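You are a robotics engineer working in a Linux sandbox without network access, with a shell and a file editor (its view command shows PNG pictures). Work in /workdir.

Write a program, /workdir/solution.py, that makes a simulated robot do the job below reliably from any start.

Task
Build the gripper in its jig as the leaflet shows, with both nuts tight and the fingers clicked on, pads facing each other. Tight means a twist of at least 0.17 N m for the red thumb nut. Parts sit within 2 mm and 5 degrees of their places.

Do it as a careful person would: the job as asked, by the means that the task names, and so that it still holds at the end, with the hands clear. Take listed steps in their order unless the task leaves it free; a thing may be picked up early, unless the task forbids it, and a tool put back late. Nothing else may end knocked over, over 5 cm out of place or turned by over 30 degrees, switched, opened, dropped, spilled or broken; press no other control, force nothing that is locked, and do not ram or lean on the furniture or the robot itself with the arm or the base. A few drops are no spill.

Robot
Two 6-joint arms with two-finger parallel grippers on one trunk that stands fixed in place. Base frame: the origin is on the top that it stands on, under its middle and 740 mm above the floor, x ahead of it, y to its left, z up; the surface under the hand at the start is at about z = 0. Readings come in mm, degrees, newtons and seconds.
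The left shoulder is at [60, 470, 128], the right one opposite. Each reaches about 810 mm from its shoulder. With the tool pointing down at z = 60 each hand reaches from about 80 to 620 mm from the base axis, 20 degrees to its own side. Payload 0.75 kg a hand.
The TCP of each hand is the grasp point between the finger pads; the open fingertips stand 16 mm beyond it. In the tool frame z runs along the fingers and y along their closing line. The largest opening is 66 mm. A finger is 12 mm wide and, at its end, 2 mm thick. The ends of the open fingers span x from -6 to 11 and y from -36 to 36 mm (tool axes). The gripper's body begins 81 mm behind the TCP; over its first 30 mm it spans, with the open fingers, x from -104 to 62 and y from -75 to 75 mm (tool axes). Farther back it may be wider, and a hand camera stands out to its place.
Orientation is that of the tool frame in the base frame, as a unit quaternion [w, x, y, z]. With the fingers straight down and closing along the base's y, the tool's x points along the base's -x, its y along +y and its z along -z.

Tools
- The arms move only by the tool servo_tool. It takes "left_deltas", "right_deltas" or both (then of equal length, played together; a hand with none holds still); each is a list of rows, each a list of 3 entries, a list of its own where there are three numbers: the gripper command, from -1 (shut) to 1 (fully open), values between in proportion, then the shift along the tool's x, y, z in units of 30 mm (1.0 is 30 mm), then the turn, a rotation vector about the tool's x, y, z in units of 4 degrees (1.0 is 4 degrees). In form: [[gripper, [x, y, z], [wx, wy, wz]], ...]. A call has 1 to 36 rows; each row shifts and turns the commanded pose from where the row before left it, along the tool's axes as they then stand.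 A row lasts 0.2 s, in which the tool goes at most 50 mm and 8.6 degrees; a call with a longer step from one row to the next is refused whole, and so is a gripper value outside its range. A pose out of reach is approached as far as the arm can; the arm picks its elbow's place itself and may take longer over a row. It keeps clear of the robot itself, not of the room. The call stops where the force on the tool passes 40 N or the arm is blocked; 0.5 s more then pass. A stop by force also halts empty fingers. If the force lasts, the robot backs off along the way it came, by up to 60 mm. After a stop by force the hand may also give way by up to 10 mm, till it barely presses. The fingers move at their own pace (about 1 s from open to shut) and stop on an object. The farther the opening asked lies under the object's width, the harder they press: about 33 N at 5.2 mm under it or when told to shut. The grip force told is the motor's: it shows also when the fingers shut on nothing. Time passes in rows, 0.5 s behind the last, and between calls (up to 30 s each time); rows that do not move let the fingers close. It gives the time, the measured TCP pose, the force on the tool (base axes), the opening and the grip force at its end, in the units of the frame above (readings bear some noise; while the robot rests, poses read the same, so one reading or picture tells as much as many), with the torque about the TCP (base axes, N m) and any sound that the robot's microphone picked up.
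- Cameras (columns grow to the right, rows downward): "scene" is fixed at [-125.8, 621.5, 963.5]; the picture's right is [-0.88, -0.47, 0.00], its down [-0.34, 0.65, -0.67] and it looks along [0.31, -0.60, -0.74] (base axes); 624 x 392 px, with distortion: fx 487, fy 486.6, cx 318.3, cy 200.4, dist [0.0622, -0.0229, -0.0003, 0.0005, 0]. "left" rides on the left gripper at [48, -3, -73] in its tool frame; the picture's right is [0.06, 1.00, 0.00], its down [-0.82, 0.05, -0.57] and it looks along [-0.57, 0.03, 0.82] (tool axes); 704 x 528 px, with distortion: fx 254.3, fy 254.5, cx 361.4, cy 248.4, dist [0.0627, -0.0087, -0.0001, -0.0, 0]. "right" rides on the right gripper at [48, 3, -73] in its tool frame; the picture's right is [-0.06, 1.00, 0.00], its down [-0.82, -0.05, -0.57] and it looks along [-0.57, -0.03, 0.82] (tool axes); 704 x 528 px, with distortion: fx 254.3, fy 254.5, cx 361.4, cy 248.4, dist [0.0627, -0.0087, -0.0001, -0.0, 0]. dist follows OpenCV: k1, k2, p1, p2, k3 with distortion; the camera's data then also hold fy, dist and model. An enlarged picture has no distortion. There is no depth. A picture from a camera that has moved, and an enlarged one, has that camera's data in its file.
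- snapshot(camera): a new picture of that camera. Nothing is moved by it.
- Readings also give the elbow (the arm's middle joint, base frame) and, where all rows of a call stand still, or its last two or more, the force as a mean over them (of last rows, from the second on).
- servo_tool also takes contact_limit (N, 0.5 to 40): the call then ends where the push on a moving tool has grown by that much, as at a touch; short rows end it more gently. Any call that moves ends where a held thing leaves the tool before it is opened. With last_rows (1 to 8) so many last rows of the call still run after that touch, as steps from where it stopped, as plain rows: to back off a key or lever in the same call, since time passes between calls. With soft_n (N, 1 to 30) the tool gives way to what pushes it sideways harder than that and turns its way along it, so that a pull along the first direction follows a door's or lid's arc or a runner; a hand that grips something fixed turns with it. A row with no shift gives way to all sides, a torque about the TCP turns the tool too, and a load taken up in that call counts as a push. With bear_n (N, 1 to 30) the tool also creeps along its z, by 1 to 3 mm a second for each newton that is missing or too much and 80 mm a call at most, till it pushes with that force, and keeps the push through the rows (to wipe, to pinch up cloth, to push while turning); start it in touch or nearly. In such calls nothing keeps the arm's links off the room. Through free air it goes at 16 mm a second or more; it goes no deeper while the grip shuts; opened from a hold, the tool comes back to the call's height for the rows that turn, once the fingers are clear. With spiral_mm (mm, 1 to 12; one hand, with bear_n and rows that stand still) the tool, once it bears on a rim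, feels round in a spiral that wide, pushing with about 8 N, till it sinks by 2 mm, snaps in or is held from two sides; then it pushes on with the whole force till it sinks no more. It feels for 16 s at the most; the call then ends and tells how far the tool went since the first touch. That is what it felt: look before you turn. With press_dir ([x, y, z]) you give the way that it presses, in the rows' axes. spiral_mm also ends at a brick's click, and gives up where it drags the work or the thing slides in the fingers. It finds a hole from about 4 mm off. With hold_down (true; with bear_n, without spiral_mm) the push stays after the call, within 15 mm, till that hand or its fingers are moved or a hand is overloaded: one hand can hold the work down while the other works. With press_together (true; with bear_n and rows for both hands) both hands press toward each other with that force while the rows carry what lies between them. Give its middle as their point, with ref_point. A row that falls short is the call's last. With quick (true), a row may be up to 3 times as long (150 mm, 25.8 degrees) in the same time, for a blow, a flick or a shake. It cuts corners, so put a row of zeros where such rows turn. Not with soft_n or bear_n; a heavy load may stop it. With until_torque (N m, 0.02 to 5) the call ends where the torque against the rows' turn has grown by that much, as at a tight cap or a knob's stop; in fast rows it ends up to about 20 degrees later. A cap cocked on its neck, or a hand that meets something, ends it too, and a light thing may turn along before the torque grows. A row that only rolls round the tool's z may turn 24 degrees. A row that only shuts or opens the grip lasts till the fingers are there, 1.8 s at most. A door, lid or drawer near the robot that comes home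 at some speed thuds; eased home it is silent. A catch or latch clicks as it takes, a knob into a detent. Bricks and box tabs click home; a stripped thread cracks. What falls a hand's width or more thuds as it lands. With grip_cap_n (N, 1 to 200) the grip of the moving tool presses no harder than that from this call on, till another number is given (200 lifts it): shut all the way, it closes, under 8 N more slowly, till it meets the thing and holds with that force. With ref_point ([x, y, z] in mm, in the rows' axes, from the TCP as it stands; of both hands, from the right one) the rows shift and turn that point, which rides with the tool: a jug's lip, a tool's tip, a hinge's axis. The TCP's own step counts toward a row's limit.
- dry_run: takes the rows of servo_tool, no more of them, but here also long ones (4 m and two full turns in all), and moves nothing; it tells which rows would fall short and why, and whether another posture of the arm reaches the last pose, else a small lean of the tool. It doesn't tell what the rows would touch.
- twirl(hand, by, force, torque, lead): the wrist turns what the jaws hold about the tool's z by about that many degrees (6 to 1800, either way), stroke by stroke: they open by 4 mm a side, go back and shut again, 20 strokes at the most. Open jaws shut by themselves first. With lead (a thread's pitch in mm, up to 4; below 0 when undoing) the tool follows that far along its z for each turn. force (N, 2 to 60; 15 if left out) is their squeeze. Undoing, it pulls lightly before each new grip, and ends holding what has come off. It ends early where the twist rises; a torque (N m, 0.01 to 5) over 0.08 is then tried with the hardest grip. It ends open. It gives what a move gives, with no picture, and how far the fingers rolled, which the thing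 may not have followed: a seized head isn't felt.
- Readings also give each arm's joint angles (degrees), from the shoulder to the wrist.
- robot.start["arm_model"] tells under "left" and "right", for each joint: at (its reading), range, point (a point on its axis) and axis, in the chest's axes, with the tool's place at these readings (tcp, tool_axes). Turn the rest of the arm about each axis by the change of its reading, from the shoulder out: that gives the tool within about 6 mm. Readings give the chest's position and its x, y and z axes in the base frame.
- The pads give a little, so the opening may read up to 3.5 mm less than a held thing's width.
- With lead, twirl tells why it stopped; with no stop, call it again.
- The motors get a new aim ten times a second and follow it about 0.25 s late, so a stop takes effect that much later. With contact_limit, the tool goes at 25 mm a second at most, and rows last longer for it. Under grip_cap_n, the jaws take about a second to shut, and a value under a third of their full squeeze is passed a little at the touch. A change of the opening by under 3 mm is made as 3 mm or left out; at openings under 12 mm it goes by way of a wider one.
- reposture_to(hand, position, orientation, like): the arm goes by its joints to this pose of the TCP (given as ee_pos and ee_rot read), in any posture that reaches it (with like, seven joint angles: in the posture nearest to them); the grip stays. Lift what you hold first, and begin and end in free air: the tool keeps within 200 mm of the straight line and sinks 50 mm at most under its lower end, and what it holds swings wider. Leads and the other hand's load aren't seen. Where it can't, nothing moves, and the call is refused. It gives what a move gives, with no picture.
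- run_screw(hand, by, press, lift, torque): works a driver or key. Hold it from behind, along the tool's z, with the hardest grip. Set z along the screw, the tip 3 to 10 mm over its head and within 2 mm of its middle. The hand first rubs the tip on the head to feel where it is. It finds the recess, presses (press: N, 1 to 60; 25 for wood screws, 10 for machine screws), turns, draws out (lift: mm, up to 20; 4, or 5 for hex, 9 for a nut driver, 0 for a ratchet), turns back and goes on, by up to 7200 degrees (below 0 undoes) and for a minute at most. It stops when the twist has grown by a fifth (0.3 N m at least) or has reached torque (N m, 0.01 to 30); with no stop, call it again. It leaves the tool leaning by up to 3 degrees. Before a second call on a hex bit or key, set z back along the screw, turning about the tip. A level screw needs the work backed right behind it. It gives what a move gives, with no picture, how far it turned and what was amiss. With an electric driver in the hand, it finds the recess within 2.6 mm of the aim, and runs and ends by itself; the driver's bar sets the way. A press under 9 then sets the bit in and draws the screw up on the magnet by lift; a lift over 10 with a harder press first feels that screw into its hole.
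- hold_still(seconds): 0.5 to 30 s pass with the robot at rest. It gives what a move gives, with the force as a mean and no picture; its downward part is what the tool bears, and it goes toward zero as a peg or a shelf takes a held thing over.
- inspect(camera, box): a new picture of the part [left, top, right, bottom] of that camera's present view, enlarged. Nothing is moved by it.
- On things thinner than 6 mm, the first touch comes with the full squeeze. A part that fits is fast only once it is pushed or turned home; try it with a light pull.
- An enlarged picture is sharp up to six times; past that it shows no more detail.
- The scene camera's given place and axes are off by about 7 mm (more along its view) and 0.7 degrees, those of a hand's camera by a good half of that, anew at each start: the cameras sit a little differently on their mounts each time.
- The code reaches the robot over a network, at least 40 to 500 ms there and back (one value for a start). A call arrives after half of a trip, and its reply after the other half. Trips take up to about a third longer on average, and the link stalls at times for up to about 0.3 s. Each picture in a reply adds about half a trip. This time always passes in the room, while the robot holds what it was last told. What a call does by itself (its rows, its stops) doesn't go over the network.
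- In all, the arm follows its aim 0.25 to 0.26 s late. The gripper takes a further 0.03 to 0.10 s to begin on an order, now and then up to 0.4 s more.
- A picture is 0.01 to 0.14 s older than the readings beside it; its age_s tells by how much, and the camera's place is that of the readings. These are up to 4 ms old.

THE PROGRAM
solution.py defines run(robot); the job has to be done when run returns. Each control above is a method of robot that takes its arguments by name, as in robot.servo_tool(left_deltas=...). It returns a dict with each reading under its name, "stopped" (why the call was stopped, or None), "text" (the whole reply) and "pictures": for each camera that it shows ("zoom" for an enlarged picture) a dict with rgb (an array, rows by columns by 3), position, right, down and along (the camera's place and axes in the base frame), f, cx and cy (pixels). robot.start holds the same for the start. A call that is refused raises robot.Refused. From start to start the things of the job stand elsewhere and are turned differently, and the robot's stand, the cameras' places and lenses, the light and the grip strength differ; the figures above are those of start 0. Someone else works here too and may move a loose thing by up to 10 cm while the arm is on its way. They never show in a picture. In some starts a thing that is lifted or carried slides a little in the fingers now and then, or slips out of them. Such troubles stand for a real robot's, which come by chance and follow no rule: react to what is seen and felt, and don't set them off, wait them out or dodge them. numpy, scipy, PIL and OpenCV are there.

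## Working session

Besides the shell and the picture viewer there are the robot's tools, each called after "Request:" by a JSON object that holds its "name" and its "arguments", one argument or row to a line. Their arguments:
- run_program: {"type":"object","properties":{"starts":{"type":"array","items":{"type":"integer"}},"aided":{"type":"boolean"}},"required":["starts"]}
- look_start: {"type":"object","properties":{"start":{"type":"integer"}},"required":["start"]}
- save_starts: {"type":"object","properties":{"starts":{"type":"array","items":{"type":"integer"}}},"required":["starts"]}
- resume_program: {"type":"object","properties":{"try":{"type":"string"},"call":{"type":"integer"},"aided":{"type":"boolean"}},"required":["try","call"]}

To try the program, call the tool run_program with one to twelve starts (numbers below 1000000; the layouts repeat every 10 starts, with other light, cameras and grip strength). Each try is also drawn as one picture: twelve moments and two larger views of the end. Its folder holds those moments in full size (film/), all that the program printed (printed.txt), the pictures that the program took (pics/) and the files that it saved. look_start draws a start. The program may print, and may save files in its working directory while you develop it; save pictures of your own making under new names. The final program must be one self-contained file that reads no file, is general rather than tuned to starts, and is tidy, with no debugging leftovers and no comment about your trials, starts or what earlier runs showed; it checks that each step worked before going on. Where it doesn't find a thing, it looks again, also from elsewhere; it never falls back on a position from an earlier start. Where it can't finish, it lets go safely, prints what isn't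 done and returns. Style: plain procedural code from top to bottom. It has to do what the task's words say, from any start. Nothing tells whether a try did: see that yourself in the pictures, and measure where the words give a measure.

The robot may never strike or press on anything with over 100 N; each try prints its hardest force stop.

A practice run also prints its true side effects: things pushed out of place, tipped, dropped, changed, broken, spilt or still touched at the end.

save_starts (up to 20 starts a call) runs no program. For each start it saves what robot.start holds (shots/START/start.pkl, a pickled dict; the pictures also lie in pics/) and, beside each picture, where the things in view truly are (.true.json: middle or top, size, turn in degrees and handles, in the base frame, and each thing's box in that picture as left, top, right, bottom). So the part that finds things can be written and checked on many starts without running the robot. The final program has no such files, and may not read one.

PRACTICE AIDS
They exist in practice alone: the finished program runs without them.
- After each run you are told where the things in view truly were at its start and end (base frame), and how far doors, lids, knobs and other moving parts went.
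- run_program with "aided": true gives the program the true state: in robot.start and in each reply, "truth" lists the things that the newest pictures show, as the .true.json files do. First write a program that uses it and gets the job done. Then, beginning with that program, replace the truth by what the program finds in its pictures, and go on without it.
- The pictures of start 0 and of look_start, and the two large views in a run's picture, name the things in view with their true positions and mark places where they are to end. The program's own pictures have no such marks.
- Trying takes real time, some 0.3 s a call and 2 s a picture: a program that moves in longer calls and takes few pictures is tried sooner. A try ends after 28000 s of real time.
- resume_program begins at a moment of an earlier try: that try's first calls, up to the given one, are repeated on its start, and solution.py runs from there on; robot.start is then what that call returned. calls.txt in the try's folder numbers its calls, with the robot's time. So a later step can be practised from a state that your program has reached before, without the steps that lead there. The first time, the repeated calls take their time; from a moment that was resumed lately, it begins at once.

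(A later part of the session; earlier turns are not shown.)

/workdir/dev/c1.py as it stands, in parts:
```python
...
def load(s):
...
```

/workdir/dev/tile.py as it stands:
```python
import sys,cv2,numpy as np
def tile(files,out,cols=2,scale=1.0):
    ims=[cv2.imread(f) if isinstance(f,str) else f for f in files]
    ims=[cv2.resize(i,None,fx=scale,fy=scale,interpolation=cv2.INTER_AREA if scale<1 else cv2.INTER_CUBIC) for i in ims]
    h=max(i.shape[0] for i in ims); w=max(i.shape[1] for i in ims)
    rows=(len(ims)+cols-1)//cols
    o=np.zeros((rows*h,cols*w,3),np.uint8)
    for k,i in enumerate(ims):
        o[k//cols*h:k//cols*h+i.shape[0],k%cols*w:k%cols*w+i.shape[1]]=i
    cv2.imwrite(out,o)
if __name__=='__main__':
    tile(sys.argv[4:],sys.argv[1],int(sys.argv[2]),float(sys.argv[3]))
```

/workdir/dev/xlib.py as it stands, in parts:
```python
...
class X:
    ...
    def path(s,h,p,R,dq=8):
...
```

```bash
cd /workdir; cat dev/src/i_survey.py dev/src/j_handle.py dev/src/k_run.py; cat dev/harness.py dev/o.sh dev/build.py
```

```text
# ---------------------------------------------------------------- surveying

def facing(arm, point, yaw=0):
    """The tool pointing down, turned by yaw from where its camera is on the shoulder's side."""
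    x, y = np.subtract(point[:2], arm['shoulder'][:2])
    return spin('z', np.degrees(np.arctan2(y, x)) + yaw) @ DOWN


def viewpoint(arm, point, height, yaw=0, pitch=0, sway=0):
    """The tool pose at this height from which the camera sees the point clear of the fingers."""
    turn = facing(arm, point, yaw) @ spin('y', pitch) @ spin('x', sway)
    ray, eye = turn[:3, :3] @ (-.2, 0, 1), turn[:3, :3] @ place_of(arm['mount'])
    return frame(point - eye + ray * (height + eye[2] - point[2]) / ray[2]) @ turn


def try_travel(arm, T):
    if not in_reach(arm, T) or min(room_for(arm, joints_for(arm, T), 66, obstacles(arm['held']))) < 10:
        return False
    try:
        travel(arm, T)
    except Trouble:
        return False
    return True


def go_over(point, height):
    """Brings the nearer hand's camera over a point."""
    for arm in sorted(arms.values(), key=lambda arm: norm(arm['shoulder'] - point)):
        for up, pitch, yaw in itertools.product((0, 60), (0, 20), (0, 45, -45, 90, -90)):
            if not arm['held'] and try_travel(arm, viewpoint(arm, point, height + up, yaw, pitch)):
                return arm
    raise Trouble('no place to look from')


def sweep(places):
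    """Wide pictures of the bench from over these places."""
    for arm in arms.values():
        for x, y in places:
            if try_travel(arm, shift(x, y * arm['side'], 240) @ spin('z', -90 * arm['side']) @ DOWN):
                set_jaws(arm, 66)
                yield look(arm)


def sight_jig(view, doubt, good):
    """Measures the jig in a picture for the calibration."""
    m, T = SHAPES['jig'], world['jig']
    view.pop('jig', None)
    if doubt[0] > 3:
        starts = search(view, m, yawed(T, np.arange(-8, 9, 4)), grid(3 * doubt[0], 2.5), 2.5, view['fixed'])
        T = fit(view, m, starts[0][1], view['fixed'], doubt, (24, 16, 12, 8))[0] if starts else T
    T, quality, firm = fit_well(view, m, T, view['fixed'], doubt, tries=3)
    if quality > good:
        note_jig(view, T, firm)


def recalibrate(views, doubt, good):
    for view in views:
        sight_jig(view, doubt, good)
    calibrate(views)
    parts[0]['T'] = world['jig']


def find_jig(views):
    found = find(views, 'jig', [SAME], (20, 20, 10, 4, 4, 20))
    return found[0] if found and found[0]['score'] > .55 else None


def calibrate_on_jig(views):
    """Calibrates both arms, roughly on the wide pictures and then on close ones from all sides."""
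    world['jig'] = shift(*parts[0]['T'][:2, 3], 0) @ spin('z', untwist(parts[0]['T'])[5])
    recalibrate(views, (15, 15, 10, 4, 4, 4), .65)
    recalibrate(views, (3, 3, 3, 1, 1, 1), .65)
    map_bench(views)
    centre, close = place_of(world['jig']) + [0, 0, 8], []
    for arm in reversed(arms.values()):
        for height, yaw, pitch, sway in ((130, 0, 0, 0), (120, 0, 28, 0), (130, 75, 0, 0), (130, 75, 0, 22), (130, 150, -15, 0),
                                         (130, 0, -20, 0), (130, -75, 0, 0), (130, -75, 0, -22), (130, -150, -15, 0)):
            if try_travel(arm, viewpoint(arm, centre, height, yaw, pitch, sway)):
                set_jaws(arm, 66)
                close.append(look(arm, carry(world['jig'], SHAPES['jig']['corners']), 16))
        match_readings(arm, [view for view in views + close if view['hand'] == arm['hand']])
    for view in close:
        sight_jig(aim_view(view), (6, 6, 6, 3, 3, 3), .7)
    calibrate(views + close)
    for _ in range(2):
        recalibrate(views + close, (1.5, 1.5, 1.5, .5, .5, .5), .7)
    if any(sum('jig' in view and view['hand'] == hand for view in views + close) < 3 for hand in arms):
        raise Trouble('the jig could not be measured')


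def confirm(part):
    """Takes a closer look at a doubtful match; gives the better match, or None."""
    arm = go_over(middle(part), 110)
    set_jaws(arm, 66)
    view = look(arm, carry(part['T'], SHAPES[part['kind']]['corners']), 30)
    rest = resting(part['kind'], frame(R=part['T'][:3, :3]))
    found = match(view, part['kind'], frame((*middle(part)[:2], 0)), rest)
    return max((part for part in found if part['score'] > .6 and not overlaps(part)), key=lambda part: part['score'], default=None)


def seek(kind, views, rests):
    """Finds one more part of this kind, in these pictures or else in new ones from all over the bench."""
    refuted = []
    for batch in itertools.chain([views], ([view] for view in sweep(SECOND_SWEEP + FIRST_SWEEP))):
        for part in find(batch, kind, rests)[:4]:
            if part['score'] > .75 or all(norm(middle(part) - place) > 15 for place in refuted):
                refuted.append(middle(part))
                part = part if part['score'] > .75 else confirm(part)
                if part:
                    parts.append(part)
                    return part
    raise Trouble(f'a {kind} is nowhere to be seen')


FIRST_SWEEP = [(220, 390), (100, 290), (150, 170), (120, 50)]
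SECOND_SWEEP = [(250, 340), (250, 170), (220, 20), (20, 200)]


def survey():
    """Calibrates the arms and finds the jig, the free bench top and all the parts."""
    world.update({'heights': np.zeros(BENCH.shape[:2]), 'off bench': np.zeros(BENCH.shape[:2], bool)})
    views = list(sweep(FIRST_SWEEP))
    jig = find_jig(views) or find_jig(views := views + list(sweep(SECOND_SWEEP)))
    if not jig:
        raise Trouble('the jig is nowhere to be seen')
    parts.append(dict(jig, fitted=True))
    calibrate_on_jig(views)
    map_bench(views)
    for kind, (count, *_) in list(KINDS.items())[1:]:
        for _ in range(count):
            seek(kind, views, rests_of(kind)[:1])
    for part in parts[1:]:
        world['bare'] |= footprint(part, 4) & ~world['off bench']


# ---------------------------------------------------------------- picking and placing

class Lost(Trouble):
    """A part is not where it was thought to be."""


def forget(part):
    parts[:] = [other for other in parts if other is not part]
    for arm in arms.values():
        if arm['held'] is part:
            arm['held'] = None
    world['last seen'] = middle(part) * [1, 1, 0]


def measure(arm, part, doubt, span=0):
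    """Looks closely at a part that is not held; gives its pose and how well that fits."""
    m, T = SHAPES[part['kind']], part['T']
    view = look(arm, carry(T, m['corners']), 6 + span)
    others = around(view, part)
    starts = search(view, m, yawed(T, np.arange(-6, 7, 3)), grid(span, 1), 1, others) if span else []
    return fit_well(view, m, starts[0][1] if starts else T, others, doubt, prior=T)[:2]


def see_hold(arm):
    """Measures how the part sits in the hand; gives how far it had shifted."""
    part = arm['held']
    m, before = SHAPES[part['kind']], part['T']
    view = look(arm, carry(before, m['corners']), 5)
    before, others = part['T'], around(view, part)
    T, quality, _ = fit_well(view, m, before, others, (1.5, .6, 1.5, 1, 3, 1), axes=view['tool'], good=.8)
    if quality < .65:
        pivot = view['tool'] @ shift(0, 0, 10)
        turned_poses = pivot @ spin('y', np.arange(-30, 31, 5)) @ inv(pivot) @ before
        for _, start in search(view, m, turned_poses, grid(12, 1, view['tool'][:3, [0, 2]].T), 1, others)[:3]:
            T, quality, _ = max((T, quality, _), fit_well(view, m, start, others, (3, .6, 3, 1.5, 6, 1.5), axes=view['tool'], tries=2),
                                key=lambda result: result[1])
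    if quality < .5:
        raise Trouble(f'the {part["kind"]} is not seen in the hand')
    arm['hold'], part['T'] = inv(view['tool']) @ T, T
    return norm(carry(T, m['corners']) - carry(before, m['corners']), axis=1).max()


def still_gripping(arm):
    return arm['held'] and arm['width'] - 4.5 < arm['gap'] < arm['width'] + 2.5


def pick(arm, part, grip):
    """Grips a part from above and lifts it."""
    tip = (0, 0, TIP - 5)
    travel(arm, raised(part['T'] @ grip['tool'], HOVER))
    set_jaws(arm, 66)
    T, quality = measure(arm, part, (8, 8, 1.5, .7, .7, 8), 10)
    if quality < .6:
        forget(part)
        raise Lost(f'the {part["kind"]} is not where it was')
    part['T'] = T
    if not (in_reach(arm, T @ grip['tool']) and crowding(arm, part, T, grip, HOVER) < np.inf):
        raise Trouble(f'the {part["kind"]} needs another grip')
    set_jaws(arm, opening(grip['width']) + 4)
    drive(arm, line(arm, raised(T @ grip['tool'], HOVER - 10)))
    set_jaws(arm, opening(grip['width']))
    drive(arm, line(arm, raised(T @ grip['tool'], 12), 12))
    T, quality = measure(arm, part, (2, 2, 1, .5, .5, 2))
    if quality < .5:
        lift(arm, HOVER)
        raise Trouble(f'the {part["kind"]} has shifted')
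    part['T'] = T
    settle(arm, T @ grip['tool'], tip, within=.6)
    set_jaws(arm, 0)
    arm.update(held=part, width=grip['width'], hold=inv(tool_at(arm)) @ T)
    arm['hold'][1, 3] = inv(grip['tool'])[1, 3]
    if not still_gripping(arm):
        let_go(arm)
        raise Trouble(f'the jaws missed the {part["kind"]}')
    lift(arm, 8, 4)
    lift(arm, HOVER - 8)
    see_hold(arm)


def let_go(arm, height=HOVER):
    arm['held'] = None
    set_jaws(arm, opening(arm['width']))
    lift(arm, height, 12)


def line_up(arm, pose, above, within):
    """Holds the part just over this pose, measuring it in the hand till it stays put."""
    for _ in range(4):
        settle(arm, pose @ inv(arm['hold']), carry(arm['hold'], [foot_of(arm['held']['kind'], pose)])[0], above, within)
        if see_hold(arm) < 1.5 * within:
            return


def foot_of(kind, pose):
    """The point of the part that lies lowest under its middle at this pose."""
    corners = carry(pose, SHAPES[kind]['corners'])
    return carry(inv(pose), [[*(corners.min(0) + corners.max(0))[:2] / 2, corners[:, 2].min()]])[0]


def height_over(arm, pose):
    foot = [foot_of(arm['held']['kind'], pose)]
    return (carry(arm['held']['T'], foot) - carry(pose, foot))[0, 2]


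def lower(arm, pose, below):
    """Lowers the held part toward this pose and a little beyond, the first few mm by the shoulder alone."""
    foot = carry(arm['hold'], [foot_of(arm['held']['kind'], pose)])[0]
    drive(arm, [arm['q'] + shoulder_step(arm, arm['q'], foot, -t) for t in np.linspace(0, height_over(arm, pose) + below, 4)[1:]], True)


def relax(arm):
    send(arm, [arm['q']])


def set_down(arm, pose):
    """Sets the held part on the bench."""
    travel(arm, raised(pose @ inv(arm['hold']), HOVER - 15))
    see_hold(arm)
    drive(arm, line(arm, raised(pose @ inv(arm['hold']), 6), 12))
    line_up(arm, pose, 4, 1)
    lower(arm, pose, 2.5)
    relax(arm)
    part = arm['held']
    let_go(arm)
    part['T'] = pose


def stir(arm, pose, radius):
    """Rubs the pressed part round once about this pose, so that it can drop in."""
    foot = carry(arm['hold'], [foot_of(arm['held']['kind'], pose)])[0]
    off = carry(pose @ inv(arm['hold']), [foot])[0] - carry(tool_at(arm), [foot])[0]
    turn = np.arctan2(off[1], off[0]) + np.arange(9) * np.pi / 4
    moves = np.c_[off[:2] + radius * np.c_[np.cos(turn), np.sin(turn)], np.zeros((9, 3)), .15 * radius * np.sin(2 * turn)]
    centre = arm['aim']
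    send(arm, np.vstack([centre + np.linalg.solve(jacobian(arm, arm['q'], foot), moves.T).T, centre]))


def insert(arm, place):
    """Lowers the held part into its place."""
    part = arm['held']
    entry = ENTRY[part['kind']]
    travel(arm, raised(place @ inv(arm['hold']), entry + 20))
    see_hold(arm)
    for _ in range(4):
        drive(arm, line(arm, raised(place @ inv(arm['hold']), entry + 4), 8))
        line_up(arm, raised(place, entry), 3.5, .4)
        lower(arm, raised(place, entry), 3)
        if press_down(arm, place):
            return relax(arm)
        relax(arm)
    raise Trouble(f'the {part["kind"]} does not go in')


def press_down(arm, place):
    """Lowers the part step by step, stirring it wherever it catches; tells whether it got down."""
    radii = [2, 3, 4, 5]
    while radii:
        goal = max(height_over(arm, place) - 10, -4)
        drive(arm, line(arm, raised(place @ inv(arm['hold']), goal), 4), True)
        height = height_over(arm, place)
        if height < 1.2:
            return True
        if height > goal + 3.5:
            drive(arm, line(arm, raised(place @ inv(arm['hold']), height - 4), 9), True)
            stir(arm, place, radii.pop(0))
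            see_hold(arm)
    return False


# ---------------------------------------------------------------- the job

def fitted(kind):
    return [part for part in parts if part['fitted'] and part['kind'] == kind]


def place_for(kind, end):
    """Where a part belongs; end tells which of a pair it is."""
    on, offset = dict(plate=('jig', shift(0, 0, 10)), motor=('plate', shift(0, 0, 8.5)), body=('plate', shift(0, 0, 12.5)),
                      pinion=('body', shift(0, 0, 34)), rack=('body', shift(0, 15, 34)), cover=('body', shift(0, 0, 44.5)),
                      nut=('cover', shift(53, 0, 7.5)), finger=('body', shift(20, 0, 54.5)))[kind]
    return world['jig'] @ shift(0, 0, dict(jig=0, plate=10, body=22.5, cover=67)[on]) @ spin('z', 180 * end) @ offset


def fit_part(kind, end):
    place = place_for(kind, end)
    for _ in range(4):
        loose = [part for part in parts if part['kind'] == kind and not part['fitted']]
        part = min(loose, key=lambda part: norm(middle(part) - place_of(place)))
        arm, grip, part['T'], target, last = plan(part, place)
        pick(arm, part, grip)
        if last:
            insert(arm, target)
            let_go(arm)
            part['fitted'] = True
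            part['T'] = target
            part['T'], quality = measure(arm, part, (2, 2, 2, 1, 1, 2))
            return
        set_down(arm, target)


STEPS = [('plate', 0), ('motor', 0), ('body', 0), ('pinion', 0), ('rack', 0), ('rack', 1), ('cover', 0), ('nut', 0), ('nut', 1),
         ('finger', 0), ('finger', 1)]


def run(given_robot):
    global robot
    robot = given_robot
    for hand in SIDES:
        arms[hand] = new_arm(hand)
    survey()
    for kind, end in STEPS:
        fit_part(kind, end)
"""dev only: logs what core does"""
import sys,os,time,pickle,traceback,functools
os.environ['OPENBLAS_NUM_THREADS']='1'
sys.path.insert(0,'/workdir/dev')
import numpy as np, cv2
cv2.setNumThreads(1)
import core
from core import *
from dv import draw, KIND
np.set_printoptions(precision=2,suppress=True,linewidth=200)
S=dict(n=0,t=0,depth=0,truth=None,pic=0,reply=None,verbose=1)
OUT=[None]
def log(*a):
    print('%d %.0fs'%(S['n'],S['t']),' '*S['depth']+' '.join(str(x) for x in a),file=OUT[0],flush=True)
class Proxy:
    def __init__(s,r): s.r=r; s.start=r.start; s.Refused=r.Refused
    def __getattr__(s,name):
        f=getattr(s.r,name)
        def g(*a,**k):
            S['n']+=1
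            r=f(*a,**k); S['t']=r.get('time_s',S['t'])
            if r.get('truth') and 'pictures' in r and r['pictures']: S['truth']=r['truth']
            if name not in('dry_run','inspect','snapshot'):
                S['reply']=r
                extra=[l for l in r['text'].split('\n') if l.strip() and not l.startswith(('left_','right_','chest','time_s','left joints allow','right joints allow'))]
                if extra or r['stopped']: log('   !',name,r['stopped'],extra)
            elif name=='dry_run' and 'every row is in reach' not in r['text']: log('   dry:',r['text'][:200].replace('\n',' '))
            return r
        return g
def P(T): return np.round(untwist(T),1).tolist()
def rel(T): return np.round(untwist(inv(world['jig'])@T),2).tolist()
def truth_of(part):
    c=middle(part); L=[t for t in S['truth'] or [] if KIND.get(t['name'])==part['kind']]
    if not L: return ''
    t=min(L,key=lambda t:norm(c-t['centre'])); return 'est-truth %s yaw %s tilt %s'%((c-t['centre']).round(1),t['yaw'],t['tilt'])
def wrap(name,before=None,after=None):
    f=getattr(core,name)
    @functools.wraps(f)
    def g(*a,**k):
        if before: log(name,before(*a,**k))
        S['depth']+=1; t=time.process_time()
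        try: r=f(*a,**k)
        except Trouble as e:
            if before or after: log(name,'TROUBLE',e)
            raise
        finally: S['depth']-=1
        if after:
            x=after(r,*a,**k)
            if x is not None: log(name,'->',x,('cpu %.0f'%(time.process_time()-t) if time.process_time()-t>3 else ''))
        return r
    setattr(core,name,g)
def overlay(view,m,T,others,q,tag=''):
    os.makedirs('fits',exist_ok=True); kind=([n for n,x in SHAPES.items() if x is m]+['x'])[0]
    im=draw(view,[(m,T)],others); cv2.putText(im,'%d %s %.2f'%(view['n'],kind,q),(5,20),0,.7,(0,0,255),2)
    cv2.imwrite('fits/%04d_%s%s.jpg'%(view['n'],kind,tag),im)
def save_fit(r,view,m,T,others,doubt,**k):
    if m is not SHAPES['jig']: overlay(view,m,r[0],others,r[1])
    S['lastfit']=(r[1],gap_between(k.get('prior',T) if k.get('prior') is not None else T,r[0]))
def save_view(view,arm,*a):
    os.makedirs('views',exist_ok=True); view['n']=S['n']
    v={a:b for a,b in view.items() if a not in('edges','colours','above','fixed')}; v['image']=cv2.imencode('.png',view['image'].round().astype(np.uint8))[1]
    pickle.dump(dict(view=v,truth=S['truth'],state=state(False)),open('views/%04d.pkl'%S['n'],'wb'))
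def load_view(run,n):
    d=pickle.load(open('/workdir/runs/%s/views/%04d.pkl'%(run,n),'rb')); set_state(d['state']); v=d['view']; S['truth']=d['truth']
    v['image']=cv2.imdecode(v['image'],1).astype(np.float32); v['edges']={}; return aim_view(v)
def state(full=True):
    slim=lambda p:{k:v for k,v in p.items() if k!='view'}
    A={h:dict(a,held=None if not a['held'] else [i for i,p in enumerate(parts) if p is a['held']][0]) for h,a in arms.items()}
    return dict(arms=A,world={k:v for k,v in world.items() if full or np.size(v)<100},parts=[slim(p) for p in parts],n=S['n'])
def set_state(d):
    parts[:]=d['parts']; world.update(d['world']); arms.update(d['arms']); S['n']=d['n']
    for a in arms.values(): a['held']=None if a['held'] is None else parts[a['held']]
def lf(): return 'q %.2f d %s'%(S['lastfit'][0],S['lastfit'][1].round(1).tolist())
def force(arm): return np.round(S['reply'][arm['hand']+'_wrist_force']).tolist()
def checkpoint(tag):
    pickle.dump(state(),open('ck_%s.pkl'%tag,'wb')); log('CHECKPOINT',tag,S['n'])
def restore(path): set_state(pickle.load(open(path,'rb')))
def install(robot):
    OUT[0]=open('out.txt','w'); core.robot=Proxy(robot); core.print=lambda *a:log('PRINT',*a)
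    wrap('fit_well',None,save_fit); wrap('look',None,save_view)
    if S['verbose']>1: wrap('calibrate',None,lambda r,V:'jig %s n %s rms %s'%(P(world['jig']),[sum('jig' in v and v['hand']==h for v in V) for h in arms],np.array([gap_between(world['jig'],v['T']@v['jig']) for v in V if 'jig' in v]).std(0)))
    wrap('calibrate_on_jig',None,lambda r,V:[a['flaws'][[0,1,2,3,4,5,12,13,14]].round(1).tolist() for a in arms.values()])
    wrap('confirm',lambda p:(p['kind'],middle(p).round().tolist(),round(p['score'],2)),lambda r,p:r and round(r['score'],2))
    wrap('seek',None,lambda r,*a:'%s %s %.2f %s'%(r['kind'],middle(r).round().tolist(),r['score'],truth_of(r)))
    wrap('plan',None,lambda r,p,pl:'%s %s grip %s w %.1f c %.1f lean %.0f/%.0f last %s to %s'%(p['kind'],r[0]['hand'],P(r[1]['tool']@shift(0,0,16.5)),r[1]['width'],r[1]['cost'],*[np.degrees(np.arccos(-(T@r[1]['tool'])[2,2].clip(-1,1))) for T in r[2:4]],r[4],P(r[3])))
    wrap('measure',None,lambda r,a,p,*x,**k:lf()+' '+truth_of(dict(p,T=r[0]))+(' rel %s'%rel(r[0]) if p['fitted'] else ''))
    wrap('see_hold',None,lambda r,a:'%.2f '%r+lf()+' gap %.1f '%a['gap']+truth_of(a['held']))
    def s0(a,T,pt,above=0,within=.4): S['n0']=S['n']; return None
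    f=core.settle
    def settle2(a,T,pt,above=0,within=.4):
        n=S['n']; f(a,T,pt,above,within); log('settle',S['n']-n,gap_between(T@frame(pt),tool_at(a)@frame(pt)).round(2).tolist())
    core.settle=settle2
    f2=core.drive
    def drive2(a,goals,pressing=False,*x,**k):
        r=f2(a,goals,pressing,*x,**k)
        if pressing: log('press: short by',gap_between(tool_at(a,goals[-1]),tool_at(a))[:3].round(1).tolist(),'F',force(a),'rel',rel(a['held']['T']) if a['held'] else '')
        return r
    core.drive=drive2
    wrap('stir',None,lambda r,a,p,rad:'%s F %s rel %s'%(rad,force(a),rel(a['held']['T'])))
    for n in ('pick','insert','set_down'): wrap(n,lambda *a:'')
def guarded(f):
    try: f()
    except BaseException: log(traceback.format_exc())
    log('END cpu %.0f'%time.process_time())
#!/bin/bash
# o.sh RUN [from-line] : shows a run's log
cut -c1-${3:-230} /workdir/runs/$1/out.txt | tail -n +${2:-1}
import glob
open('/workdir/dev/core.py','w').write(''.join(open(f).read() for f in sorted(glob.glob('/workdir/dev/src/*.py'))).rstrip()+'\n')
```

```bash
cd /workdir; dev/o.sh 019_start5 1 200 | tail -50; ls runs/019_start0; dev/o.sh 019_start0 1 200 | tail -60
```

```text
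64 95s seek -> nut [150.0, -136.0, 7.0] 0.87 est-truth [ 4.7 -0.2 -0. ] yaw -176.0 tilt 0 
64 95s seek -> rack [175.0, -217.0, 16.0] 0.76 est-truth [4.7 0.3 0. ] yaw -153.0 tilt 0 cpu 4
64 95s  confirm ('rack', [223.0, -145.0, 16.0], np.float64(0.65))
69 135s  confirm -> 0.88 
69 135s seek -> rack [222.0, -145.0, 17.0] 0.88 est-truth [4.1 0.8 0.6] yaw 156.0 tilt 0 cpu 6
69 135s CHECKPOINT survey 69
70 135s     dry: right hand would fall short: row 2, 3, 4 (row 2: the arm would meet the robot's body; short by 4.0 mm and 0.0 degrees; no clear posture reaches the last pose from here; it does with t
71 135s     dry: right hand would fall short: row 2, 3, 4 (row 2: the arm would meet the robot's body; short by 4.0 mm and 0.0 degrees; no clear posture reaches the last pose from here; it does with t
73 135s     dry: left hand would fall short: row 2, 3, 4 (row 2: the arm would meet the robot's body; short by 8.0 mm and 0.0 degrees; no clear posture reaches the last pose from here)
75 135s     dry: left hand would fall short: row 2, 3, 4 (row 2: the arm would meet the robot's body; short by 8.0 mm and 0.0 degrees; no clear posture reaches the last pose from here)
77 135s plan -> plate right grip [53.0, 1.2, 44.1, -121.0, -121.0, -12.7] w 5.8 c 12.3 lean 12/12 last True to [78.4, -0.2, 10.0, 0.0, 0.0, 90.2] cpu 10
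77 135s pick 
82 153s  measure -> q 0.86 d [0.3, 0.0, 0.5, -0.2, 0.2, 0.0] est-truth [ 4.3 -0.4  0.4] yaw 26.0 tilt 0 
87 159s  measure -> q 0.85 d [-0.0, 0.1, 0.1, 0.1, 0.0, 0.0] est-truth [ 4.3 -0.4  0.5] yaw 26.0 tilt 0 
89 163s  settle 2 [0.38, -0.16, -0.25, -0.25, -0.18, -0.12]
93 168s  see_hold -> 2.47 q 0.91 d [-1.0, -0.2, -0.9, -0.4, 1.0, 0.1] gap 5.2 est-truth [ 3.9 -0.4 -0.1] yaw 27.0 tilt 1 
93 168s insert 
100 180s  see_hold -> 0.22 q 0.88 d [-0.0, 0.0, -0.1, 0.0, 0.1, -0.0] gap 5.2 est-truth [2.8 0.1 0.8] yaw -90.0 tilt 0 
108 192s  settle 7 [0.21, 1.12, 0.49, 0.49, -0.34, 0.06]
109 192s  see_hold -> 0.20 q 0.90 d [0.1, -0.0, 0.0, -0.0, -0.0, 0.1] gap 5.2 est-truth [ 3.7 -0.4  0.4] yaw -90.0 tilt 0 
110 194s  press: short by [-0.4, -0.1, 4.3] F [-2.0, -4.0, -1.0] rel [0.47, 0.14, 16.42, -0.13, -0.37, 0.15]
111 196s  press: short by [0.1, 0.2, 6.4] F [0.0, 2.0, 3.0] rel [0.74, -0.49, 12.41, -0.14, -0.5, 0.25]
112 197s  press: short by [0.2, 0.5, 4.4] F [-3.0, -18.0, -4.0] rel [1.15, -0.37, 12.24, -0.03, -0.6, 0.12]
113 200s  stir -> 2 F [-2.0, -13.0, -5.0] rel [1.35, 0.99, 10.62, 0.19, -0.65, -0.48] 
114 200s  see_hold -> 2.09 q 0.88 d [0.6, -0.6, 0.7, -0.7, -0.2, 0.6] gap 5.2 est-truth [ 3.3 -0.3  0.6] yaw -90.0 tilt 0 
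115 202s  press: short by [-0.4, 0.6, 5.0] F [2.0, 14.0, 0.0] rel [0.8, 0.48, 10.89, 0.24, -0.19, 0.19]
119 207s measure -> q 0.89 d [0.3, 0.7, 1.1, 0.1, -0.2, 0.1] est-truth [3.6 0.4 1.1] yaw -90.0 tilt 0 rel [0.68, -0.27, 11.11, -0.21, -0.13, 0.07] 
119 207s CHECKPOINT 0 119
120 207s plan -> motor right grip [0.6, 0.0, 21.1, 179.0, 0.0, 18.8] w 35.0 c 0.7 lean 12/12 last True to [78.4, -0.2, 18.5, -0.0, -0.0, -179.8] cpu 10
120 207s pick 
124 224s  measure -> q 0.39 d [8.9, 6.8, -0.1, -0.1, 0.0, 1.9] est-truth [-48.5 -13.1  -0.5] yaw 13.0 tilt 0 
124 224s  pick TROUBLE the motor is not where it was
124 224s Traceback (most recent call last):
  File "/workdir/dev/harness.py", line 102, in guarded
    try: f()
         ~^^
  File "solution.py", line 7, in main
    core.fit_part(kind,end); checkpoint(str(i))
    ~~~~~~~~~~~~~^^^^^^^^^^
  File "/workdir/dev/core.py", line 1407, in fit_part
    pick(arm, part, grip)
    ~~~~^^^^^^^^^^^^^^^^^
  File "/workdir/dev/harness.py", line 42, in g
    try: r=f(*a,**k)
           ~^^^^^^^^
  File "/workdir/dev/core.py", line 1272, in pick
    raise Lost(f'the {part["kind"]} is not where it was')
core.Lost: the motor is not where it was

124 224s END cpu 82
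calls.txt
ck_0.pkl
ck_1.pkl
ck_2.pkl
ck_3.pkl
ck_4.pkl
ck_survey.pkl
film
film.png
fits
out.txt
pics
printed.txt
solution.py
views
440 672s  settle 3 [0.07, -0.62, 5.23, -0.3, 0.05, -0.05]
441 672s  see_hold -> 0.42 q 0.81 d [-0.0, -0.1, -0.1, -0.7, 0.0, 0.2] gap 5.9 est-truth [-0.1 -0.2  1.3] yaw 90.0 tilt 1 
442 674s  press: short by [0.8, -0.3, 5.2] F [-3.0, 10.0, 0.0] rel [-0.42, -15.61, 68.91, -1.18, -0.03, -179.89]
443 675s  press: short by [0.9, -1.0, 9.9] F [3.0, -11.0, 15.0] rel [-1.55, -15.95, 68.44, -1.56, -0.15, -179.88]
444 676s  press: short by [-0.9, -1.0, 4.5] F [-5.0, 18.0, -4.0] rel [-1.23, -14.09, 68.8, -0.68, -0.02, -179.89]
445 679s  stir -> 2 F [-2.0, 6.0, -0.0] rel [-0.9, -14.39, 68.82, 0.04, 0.16, 179.96] 
446 679s  see_hold -> 1.14 q 0.86 d [0.0, 0.3, 0.5, 1.2, -0.2, 0.0] gap 5.9 est-truth [-0.   0.3  1.4] yaw 90.0 tilt 1 
447 681s  press: short by [-0.3, -0.8, 1.4] F [5.0, -18.0, 0.0] rel [-0.63, -14.7, 60.84, -0.38, -0.09, 179.91]
448 683s  press: short by [-0.1, -0.6, 6.2] F [4.0, -16.0, 2.0] rel [-0.69, -14.91, 58.63, 0.27, 0.02, 179.99]
449 684s  press: short by [-0.0, -0.5, 4.1] F [1.0, -6.0, 7.0] rel [-0.78, -15.09, 58.54, 0.77, 0.28, 179.99]
450 686s  stir -> 3 F [-4.0, 13.0, -2.0] rel [1.12, -14.82, 58.33, 0.76, 0.05, 179.73] 
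451 686s  see_hold -> 0.75 q 0.86 d [-0.1, 0.3, 0.3, 1.0, 0.2, 0.0] gap 5.9 est-truth [-0.1 -0.6  1.7] yaw 90.0 tilt 1 
452 688s  press: short by [0.2, 0.1, 5.9] F [3.0, -10.0, 13.0] rel [-0.13, -15.27, 58.25, -0.64, -0.11, -179.98]
453 690s  press: short by [-0.2, 0.2, 4.3] F [-4.0, 15.0, -3.0] rel [0.0, -14.85, 58.48, -0.52, -0.22, -179.82]
454 692s  stir -> 4 F [5.0, -14.0, 9.0] rel [-4.09, -15.23, 58.32, 0.9, 0.4, 179.71] 
455 692s  see_hold -> 0.76 q 0.84 d [0.0, 0.3, 0.3, 0.9, 0.0, -0.2] gap 5.9 est-truth [ 0.1 -0.5  1.6] yaw 90.0 tilt 0 
456 694s  press: short by [0.2, -0.4, 6.5] F [4.0, -17.0, 3.0] rel [-0.75, -15.26, 58.73, -1.18, -0.2, -179.98]
457 695s  press: short by [-0.2, 0.5, 3.8] F [-3.0, 10.0, -2.0] rel [0.31, -14.92, 58.42, -0.67, -0.44, -179.89]
458 698s  stir -> 5 F [4.0, -14.0, 9.0] rel [-3.67, -14.12, 58.31, 0.16, 0.22, 179.79] 
459 698s  see_hold -> 0.87 q 0.88 d [0.1, 0.3, 0.4, 1.0, -0.1, -0.0] gap 5.9 est-truth [ 0.4 -0.7  1.7] yaw 90.0 tilt 1 
468 710s  settle 7 [0.89, -0.37, 5.75, -0.21, 0.3, 0.2]
469 710s  see_hold -> 1.07 q 0.82 d [-0.1, -0.3, -0.6, -0.8, 0.1, 0.4] gap 5.9 est-truth [ 0.1 -0.3  1.1] yaw 90.0 tilt 1 
470 712s  settle 1 [0.38, -0.38, 3.74, -0.91, 0.43, 0.12]
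471 712s  see_hold -> 0.40 q 0.81 d [-0.2, -0.1, 0.1, -0.4, 0.5, -0.2] gap 5.9 est-truth [ 0.6 -0.2  1. ] yaw 90.0 tilt 1 
472 714s  press: short by [-0.2, -0.2, 4.7] F [-4.0, 16.0, 2.0] rel [-0.66, -14.98, 68.43, 1.84, -1.38, 179.9]
473 716s  press: short by [0.1, -0.9, 10.1] F [0.0, 4.0, 12.0] rel [-1.36, -15.16, 68.23, 1.47, 0.03, 179.82]
474 717s  press: short by [-0.1, -1.3, 4.5] F [-4.0, 15.0, -0.0] rel [-1.55, -15.05, 68.6, 0.58, 0.4, 179.93]
475 720s  stir -> 2 F [-3.0, 11.0, -0.0] rel [-1.35, -14.93, 68.36, 0.83, 0.65, 179.94] 
476 720s  see_hold -> 0.25 q 0.82 d [0.0, -0.1, -0.1, -0.2, -0.0, -0.0] gap 5.9 est-truth [-0.3  0.   0.3] yaw 90.0 tilt 0 
477 722s  press: short by [0.0, -2.0, 10.1] F [2.0, -6.0, 17.0] rel [-2.58, -15.32, 68.08, 1.59, 0.59, 179.82]
478 723s  press: short by [-0.1, -1.2, 4.5] F [-5.0, 14.0, -1.0] rel [-1.6, -14.85, 68.35, -1.09, -0.05, -179.86]
479 725s  stir -> 3 F [-2.0, 9.0, 2.0] rel [-1.39, -15.87, 68.1, -1.34, 0.24, -179.55] 
480 725s  see_hold -> 0.23 q 0.84 d [0.2, 0.0, 0.0, 0.0, -0.4, 0.1] gap 5.9 est-truth [-0.2  0.   0.4] yaw 90.0 tilt 0 
481 727s  press: short by [0.9, -1.3, 9.8] F [4.0, -9.0, 16.0] rel [-1.77, -16.09, 67.87, -1.52, -0.64, -179.9]
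482 728s  press: short by [-1.1, -1.2, 3.2] F [0.0, 1.0, 2.0] rel [-1.36, -14.11, 67.05, 0.37, 0.31, 179.68]
483 731s  stir -> 4 F [2.0, -2.0, 1.0] rel [0.36, -14.32, 58.57, -1.03, -0.37, 179.96] 
484 731s  see_hold -> 1.21 q 0.86 d [0.2, 0.4, 0.5, 1.3, -0.2, -0.1] gap 5.9 est-truth [-0.1  0.1  1. ] yaw 90.0 tilt 2 
485 733s  press: short by [-0.5, -1.0, 5.5] F [3.0, -15.0, 6.0] rel [-1.24, -14.55, 57.84, 0.77, 0.0, 179.8]
486 734s  press: short by [-0.5, -0.9, 4.1] F [-1.0, 1.0, 9.0] rel [-1.26, -14.59, 57.71, -1.02, -0.46, -179.85]
487 737s  stir -> 5 F [-4.0, 13.0, 3.0] rel [-1.14, -14.55, 57.76, -1.28, 0.08, -179.63] 
488 737s  see_hold -> 0.74 q 0.84 d [-0.0, 0.2, 0.2, 1.2, 0.2, -0.2] gap 5.9 est-truth [ 0.7 -0.4  1. ] yaw 90.0 tilt 1 
489 738s  insert TROUBLE the rack does not go in
489 738s Traceback (most recent call last):
  File "/workdir/dev/harness.py", line 102, in guarded
    try: f()
         ~^^
  File "solution.py", line 7, in main
    core.fit_part(kind,end); checkpoint(str(i))
    ~~~~~~~~~~~~~^^^^^^^^^^
  File "/workdir/dev/core.py", line 1409, in fit_part
    insert(arm, target)
    ~~~~~~^^^^^^^^^^^^^
  File "/workdir/dev/harness.py", line 42, in g
    try: r=f(*a,**k)
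           ~^^^^^^^^
  File "/workdir/dev/core.py", line 1368, in insert
    raise Trouble(f'the {part["kind"]} does not go in')
core.Trouble: the rack does not go in

489 738s END cpu 106
```

```bash
cd /workdir; ls start0/pics v | head -80; cat dev/dv.py; python - <<'E'
import json
d=json.load(open('/workdir/start0/pics/000_scene.true.json')) if __import__('os').path.exists('/workdir/start0/pics/000_scene.true.json') else None
print(d)
E
ls shots/0 shots/0/pics 2>/dev/null
```

```text
start0/pics:
000_left.json
000_left.png
000_right.json
000_right.png
000_scene.json
000_scene.png

v:
a.png
b.png
import sys,pickle,time,glob,types
sys.path.insert(0,'/workdir/dev')
import core
from core import *
from tile import tile
np.set_printoptions(precision=2,suppress=True,linewidth=200)
def draw(view,items,others=(),k=1):
    im=cv2.resize(np.clip(view['image'],0,255).astype(np.uint8)[:,:,::-1],None,fx=k,fy=k,interpolation=cv2.INTER_CUBIC)
    for j,(m,T) in enumerate(items):
        oth=[(a,b,-.06) for l,(a,b) in enumerate(items) if l!=j]+list(others)
        i=outline(view,m,T,oth)
        for u in pixel(view,carry(inv(view['T'])@T,m['P'][i])): cv2.circle(im,tuple(np.round(((u+.5)*k-.5)*16).astype(int)),12,[(0,255,0),(255,0,255),(0,255,255),(255,255,0)][j%4],-1,cv2.LINE_AA,4)
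    return im
def boot(s):
    core.robot=types.SimpleNamespace(start=pickle.load(open(f'/workdir/shots/{s}/start.pkl','rb')))
    for h in SIDES: arms[h]=new_arm(h)
KIND={'mounting plate':'plate','gripper motor':'motor','gripper body':'body','brass pinion':'pinion','slotted cover':'cover','toothed rack':'rack','red thumb nut':'nut','gripper finger':'finger'}
def truths(s):
    """true poses at the start of a layout"""
    out={}
    for l in pickle.load(open(f'/workdir/runs/010_start{s}/log.pkl','rb')):
        t=l['truth']; t=t['things'] if isinstance(t,dict) else t
        for th in t or []:
            if th['name'] in KIND: out[(th['name'],round(th['centre'][0]/15),round(th['centre'][1]/15))]=th
    return [(KIND[th['name']],th) for th in out.values()]
None
shots/0:
pics
start.pkl

shots/0/pics:
000_left.json
000_left.png
000_left.true.json
000_right.json
000_right.png
000_right.true.json
000_scene.json
000_scene.png
000_scene.true.json
```

View /workdir/runs/019_start0/film.png

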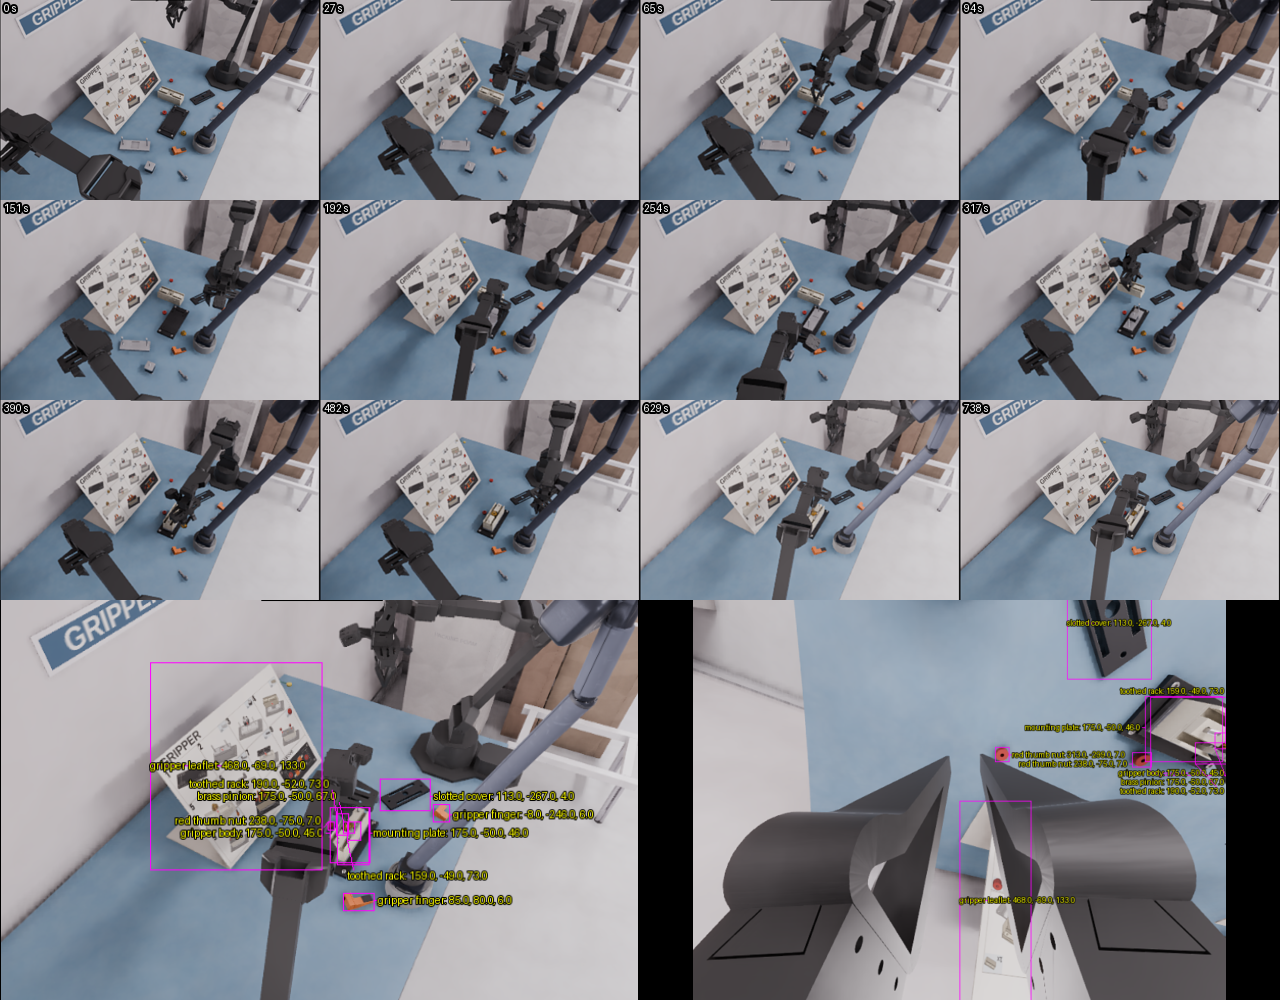

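```bash
cd /workdir; python -c "
import json
d=json.load(open('shots/0/pics/000_scene.true.json'))
for t in (d['things'] if isinstance(d,dict) else d): print(t)
"; ls pics | head; ls runs/019_start0/film; ls runs/019_start0/fits | tail -30
```

```text
{'name': 'mounting plate', 'centre': [264.0, 153.0, 36.0], 'size': [130.0, 48.0, 72.0], 'yaw': 24.0, 'tilt': 0, 'foot_top_z': [0.0, 72.0], 'box': [233, 267, 294, 298]}
{'name': 'gripper motor', 'centre': [152.0, 218.0, 28.0], 'size': [35.0, 35.0, 55.0], 'yaw': 4.0, 'tilt': 0, 'foot_top_z': [0.0, 55.0], 'box': [282, 315, 304, 342]}
{'name': 'gripper body', 'centre': [258.0, -181.0, 22.0], 'size': [130.0, 48.0, 44.0], 'yaw': 180.0, 'tilt': 0, 'foot_top_z': [0.0, 45.0], 'box': [308, 168, 360, 208]}
{'name': 'brass pinion', 'centre': [104.0, -9.0, 10.0], 'size': [27.0, 27.0, 20.0], 'yaw': -82.0, 'tilt': 0, 'foot_top_z': [0.0, 20.0], 'box': [352, 255, 364, 267]}
{'name': 'slotted cover', 'centre': [113.0, -267.0, 4.0], 'size': [130.0, 48.0, 8.0], 'yaw': -120.0, 'tilt': 0, 'foot_top_z': [0.0, 8.0], 'box': [371, 175, 420, 206]}
{'name': 'toothed rack', 'centre': [20.0, 181.0, 16.0], 'size': [53.0, 10.0, 32.0], 'yaw': -27.0, 'tilt': 0, 'foot_top_z': [0.0, 32.0], 'box': [349, 333, 367, 356]}
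{'name': 'toothed rack', 'centre': [6.0, -165.0, 16.0], 'size': [53.0, 10.0, 32.0], 'yaw': 57.0, 'tilt': 0, 'foot_top_z': [0.0, 32.0], 'box': [410, 220, 430, 237]}
{'name': 'red thumb nut', 'centre': [313.0, -299.0, 7.0], 'size': [22.0, 22.0, 14.0], 'yaw': -98.0, 'tilt': 0, 'foot_top_z': [0.0, 14.0], 'box': [331, 154, 339, 161]}
{'name': 'gripper finger', 'centre': [-8.0, -246.0, 6.0], 'size': [19.0, 33.0, 58.0], 'yaw': 170.0, 'tilt': 103, 'foot_top_z': [-10.0, 22.0], 'box': [423, 200, 439, 217]}
{'name': 'red thumb nut', 'centre': [238.0, -75.0, 7.0], 'size': [22.0, 22.0, 14.0], 'yaw': -178.0, 'tilt': 0, 'foot_top_z': [0.0, 14.0], 'box': [317, 217, 326, 225]}
{'name': 'gripper finger', 'centre': [85.0, 80.0, 6.0], 'size': [19.0, 33.0, 58.0], 'yaw': -131.0, 'tilt': 103, 'foot_top_z': [-10.0, 22.0], 'box': [335, 287, 365, 304]}
{'name': 'gripper leaflet', 'centre': [468.0, -69.0, 133.0], 'size': [420.0, 193.0, 265.0], 'yaw': -92.0, 'tilt': 0, 'foot_top_z': [0.0, 265.0], 'box': [146, 61, 314, 264]}
00_0s.png
01_27s.png
02_65s.png
03_94s.png
04_151s.png
05_192s.png
06_254s.png
07_317s.png
08_390s.png
09_482s.png
10_629s.png
11_738s.png
0337_rack.jpg
0341_rack.jpg
0345_rack.jpg
0350_rack.jpg
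0356_rack.jpg
0361_rack.jpg
0368_rack.jpg
0374_rack.jpg
0383_rack.jpg
0388_rack.jpg
0392_rack.jpg
0396_rack.jpg
0400_rack.jpg
0409_rack.jpg
0417_rack.jpg
0422_rack.jpg
0427_rack.jpg
0431_rack.jpg
0435_rack.jpg
0441_rack.jpg
0446_rack.jpg
0451_rack.jpg
0455_rack.jpg
0459_rack.jpg
0469_rack.jpg
0471_rack.jpg
0476_rack.jpg
0480_rack.jpg
0484_rack.jpg
0488_rack.jpg
```

```bash
cd /workdir; ls runs; for r in runs/00*; do echo $r $(ls $r/pics 2>/dev/null | wc -l); done; ls runs/001*/pics | head -40
```

```text
002_start1
003_start0
004_start1
005_start0
006_start0
006_start4
007_start0
008_start5
009_start5
010_start0
010_start1
010_start2
010_start3
010_start4
010_start5
010_start6
010_start7
010_start8
010_start9
011_start5
011_start6
012_start0
012_start5
013_start0
014_start0
015_start0
016_start0
017_start0
018_start0
019_start0
019_start5
runs/002_start1 6
runs/003_start0 24
runs/004_start1 12
runs/005_start0 6
runs/006_start0 86
runs/006_start4 42
runs/007_start0 58
runs/008_start5 18
runs/009_start5 12ls: cannot access 'runs/001*/pics': No such file or directory
```

```bash
cd /workdir; ls runs/002_start1/pics runs/003_start0/pics runs/004_start1/pics; python dev/tile.py v/a.png 4 0.45 runs/003_start0/pics/*.png runs/002_start1/pics/*.png
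```

```text
runs/002_start1/pics:
000_left.json
000_left.png
000_right.json
000_right.png
000_scene.json
000_scene.png

runs/003_start0/pics:
000_left.json
000_left.png
000_right.json
000_right.png
000_scene.json
000_scene.png
001_zoom.json
001_zoom.png
002_zoom.json
002_zoom.png
003_zoom.json
003_zoom.png
004_zoom.json
004_zoom.png
005_zoom.json
005_zoom.png
006_zoom.json
006_zoom.png
007_zoom.json
007_zoom.png
008_zoom.json
008_zoom.png
009_zoom.json
009_zoom.png

runs/004_start1/pics:
000_left.json
000_left.png
000_right.json
000_right.png
000_scene.json
000_scene.png
006_left.json
006_left.png
009_left.json
009_left.png
011_left.json
011_left.png
```

View /workdir/v/a.png

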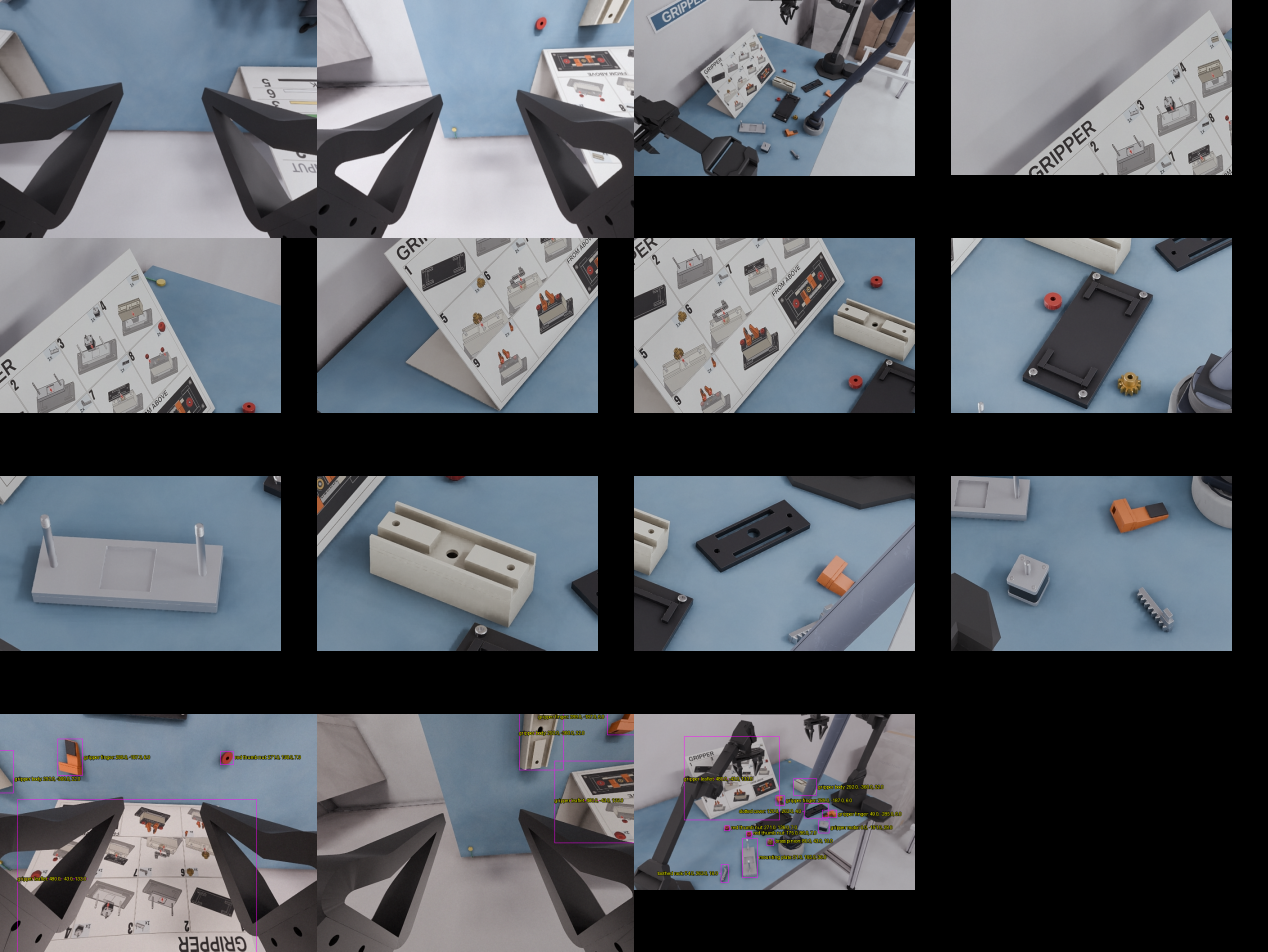

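```bash
cd /workdir; python dev/tile.py v/a.png 8 0.22 runs/006_start0/pics/*.png runs/006_start4/pics/*.png; ls runs/006_start0/pics/*.png | xargs -n1 basename | tr '\n' ' '; echo; ls runs/006_start4/pics/*.png | xargs -n1 basename | tr '\n' ' '
```

```text
000_left.png 000_right.png 000_scene.png 002_left.png 003_zoom.png 006_left.png 007_zoom.png 010_left.png 011_zoom.png 013_left.png 014_zoom.png 017_left.png 018_zoom.png 021_left.png 022_zoom.png 024_left.png 025_zoom.png 028_left.png 029_zoom.png 032_left.png 033_zoom.png 037_right.png 038_zoom.png 041_right.png 042_zoom.png 045_right.png 046_zoom.png 048_right.png 049_zoom.png 052_right.png 053_zoom.png 056_right.png 057_zoom.png 059_right.png 060_zoom.png 063_right.png 064_zoom.png 067_right.png 068_zoom.png 070_right.png 071_zoom.png 074_right.png 075_zoom.png 
000_left.png 000_right.png 000_scene.png 002_left.png 003_zoom.png 006_left.png 007_zoom.png 010_left.png 011_zoom.png 015_right.png 016_zoom.png 019_right.png 020_zoom.png 023_right.png 024_zoom.png 026_right.png 027_zoom.png 030_right.png 031_zoom.png 034_right.png 035_zoom.png 
```

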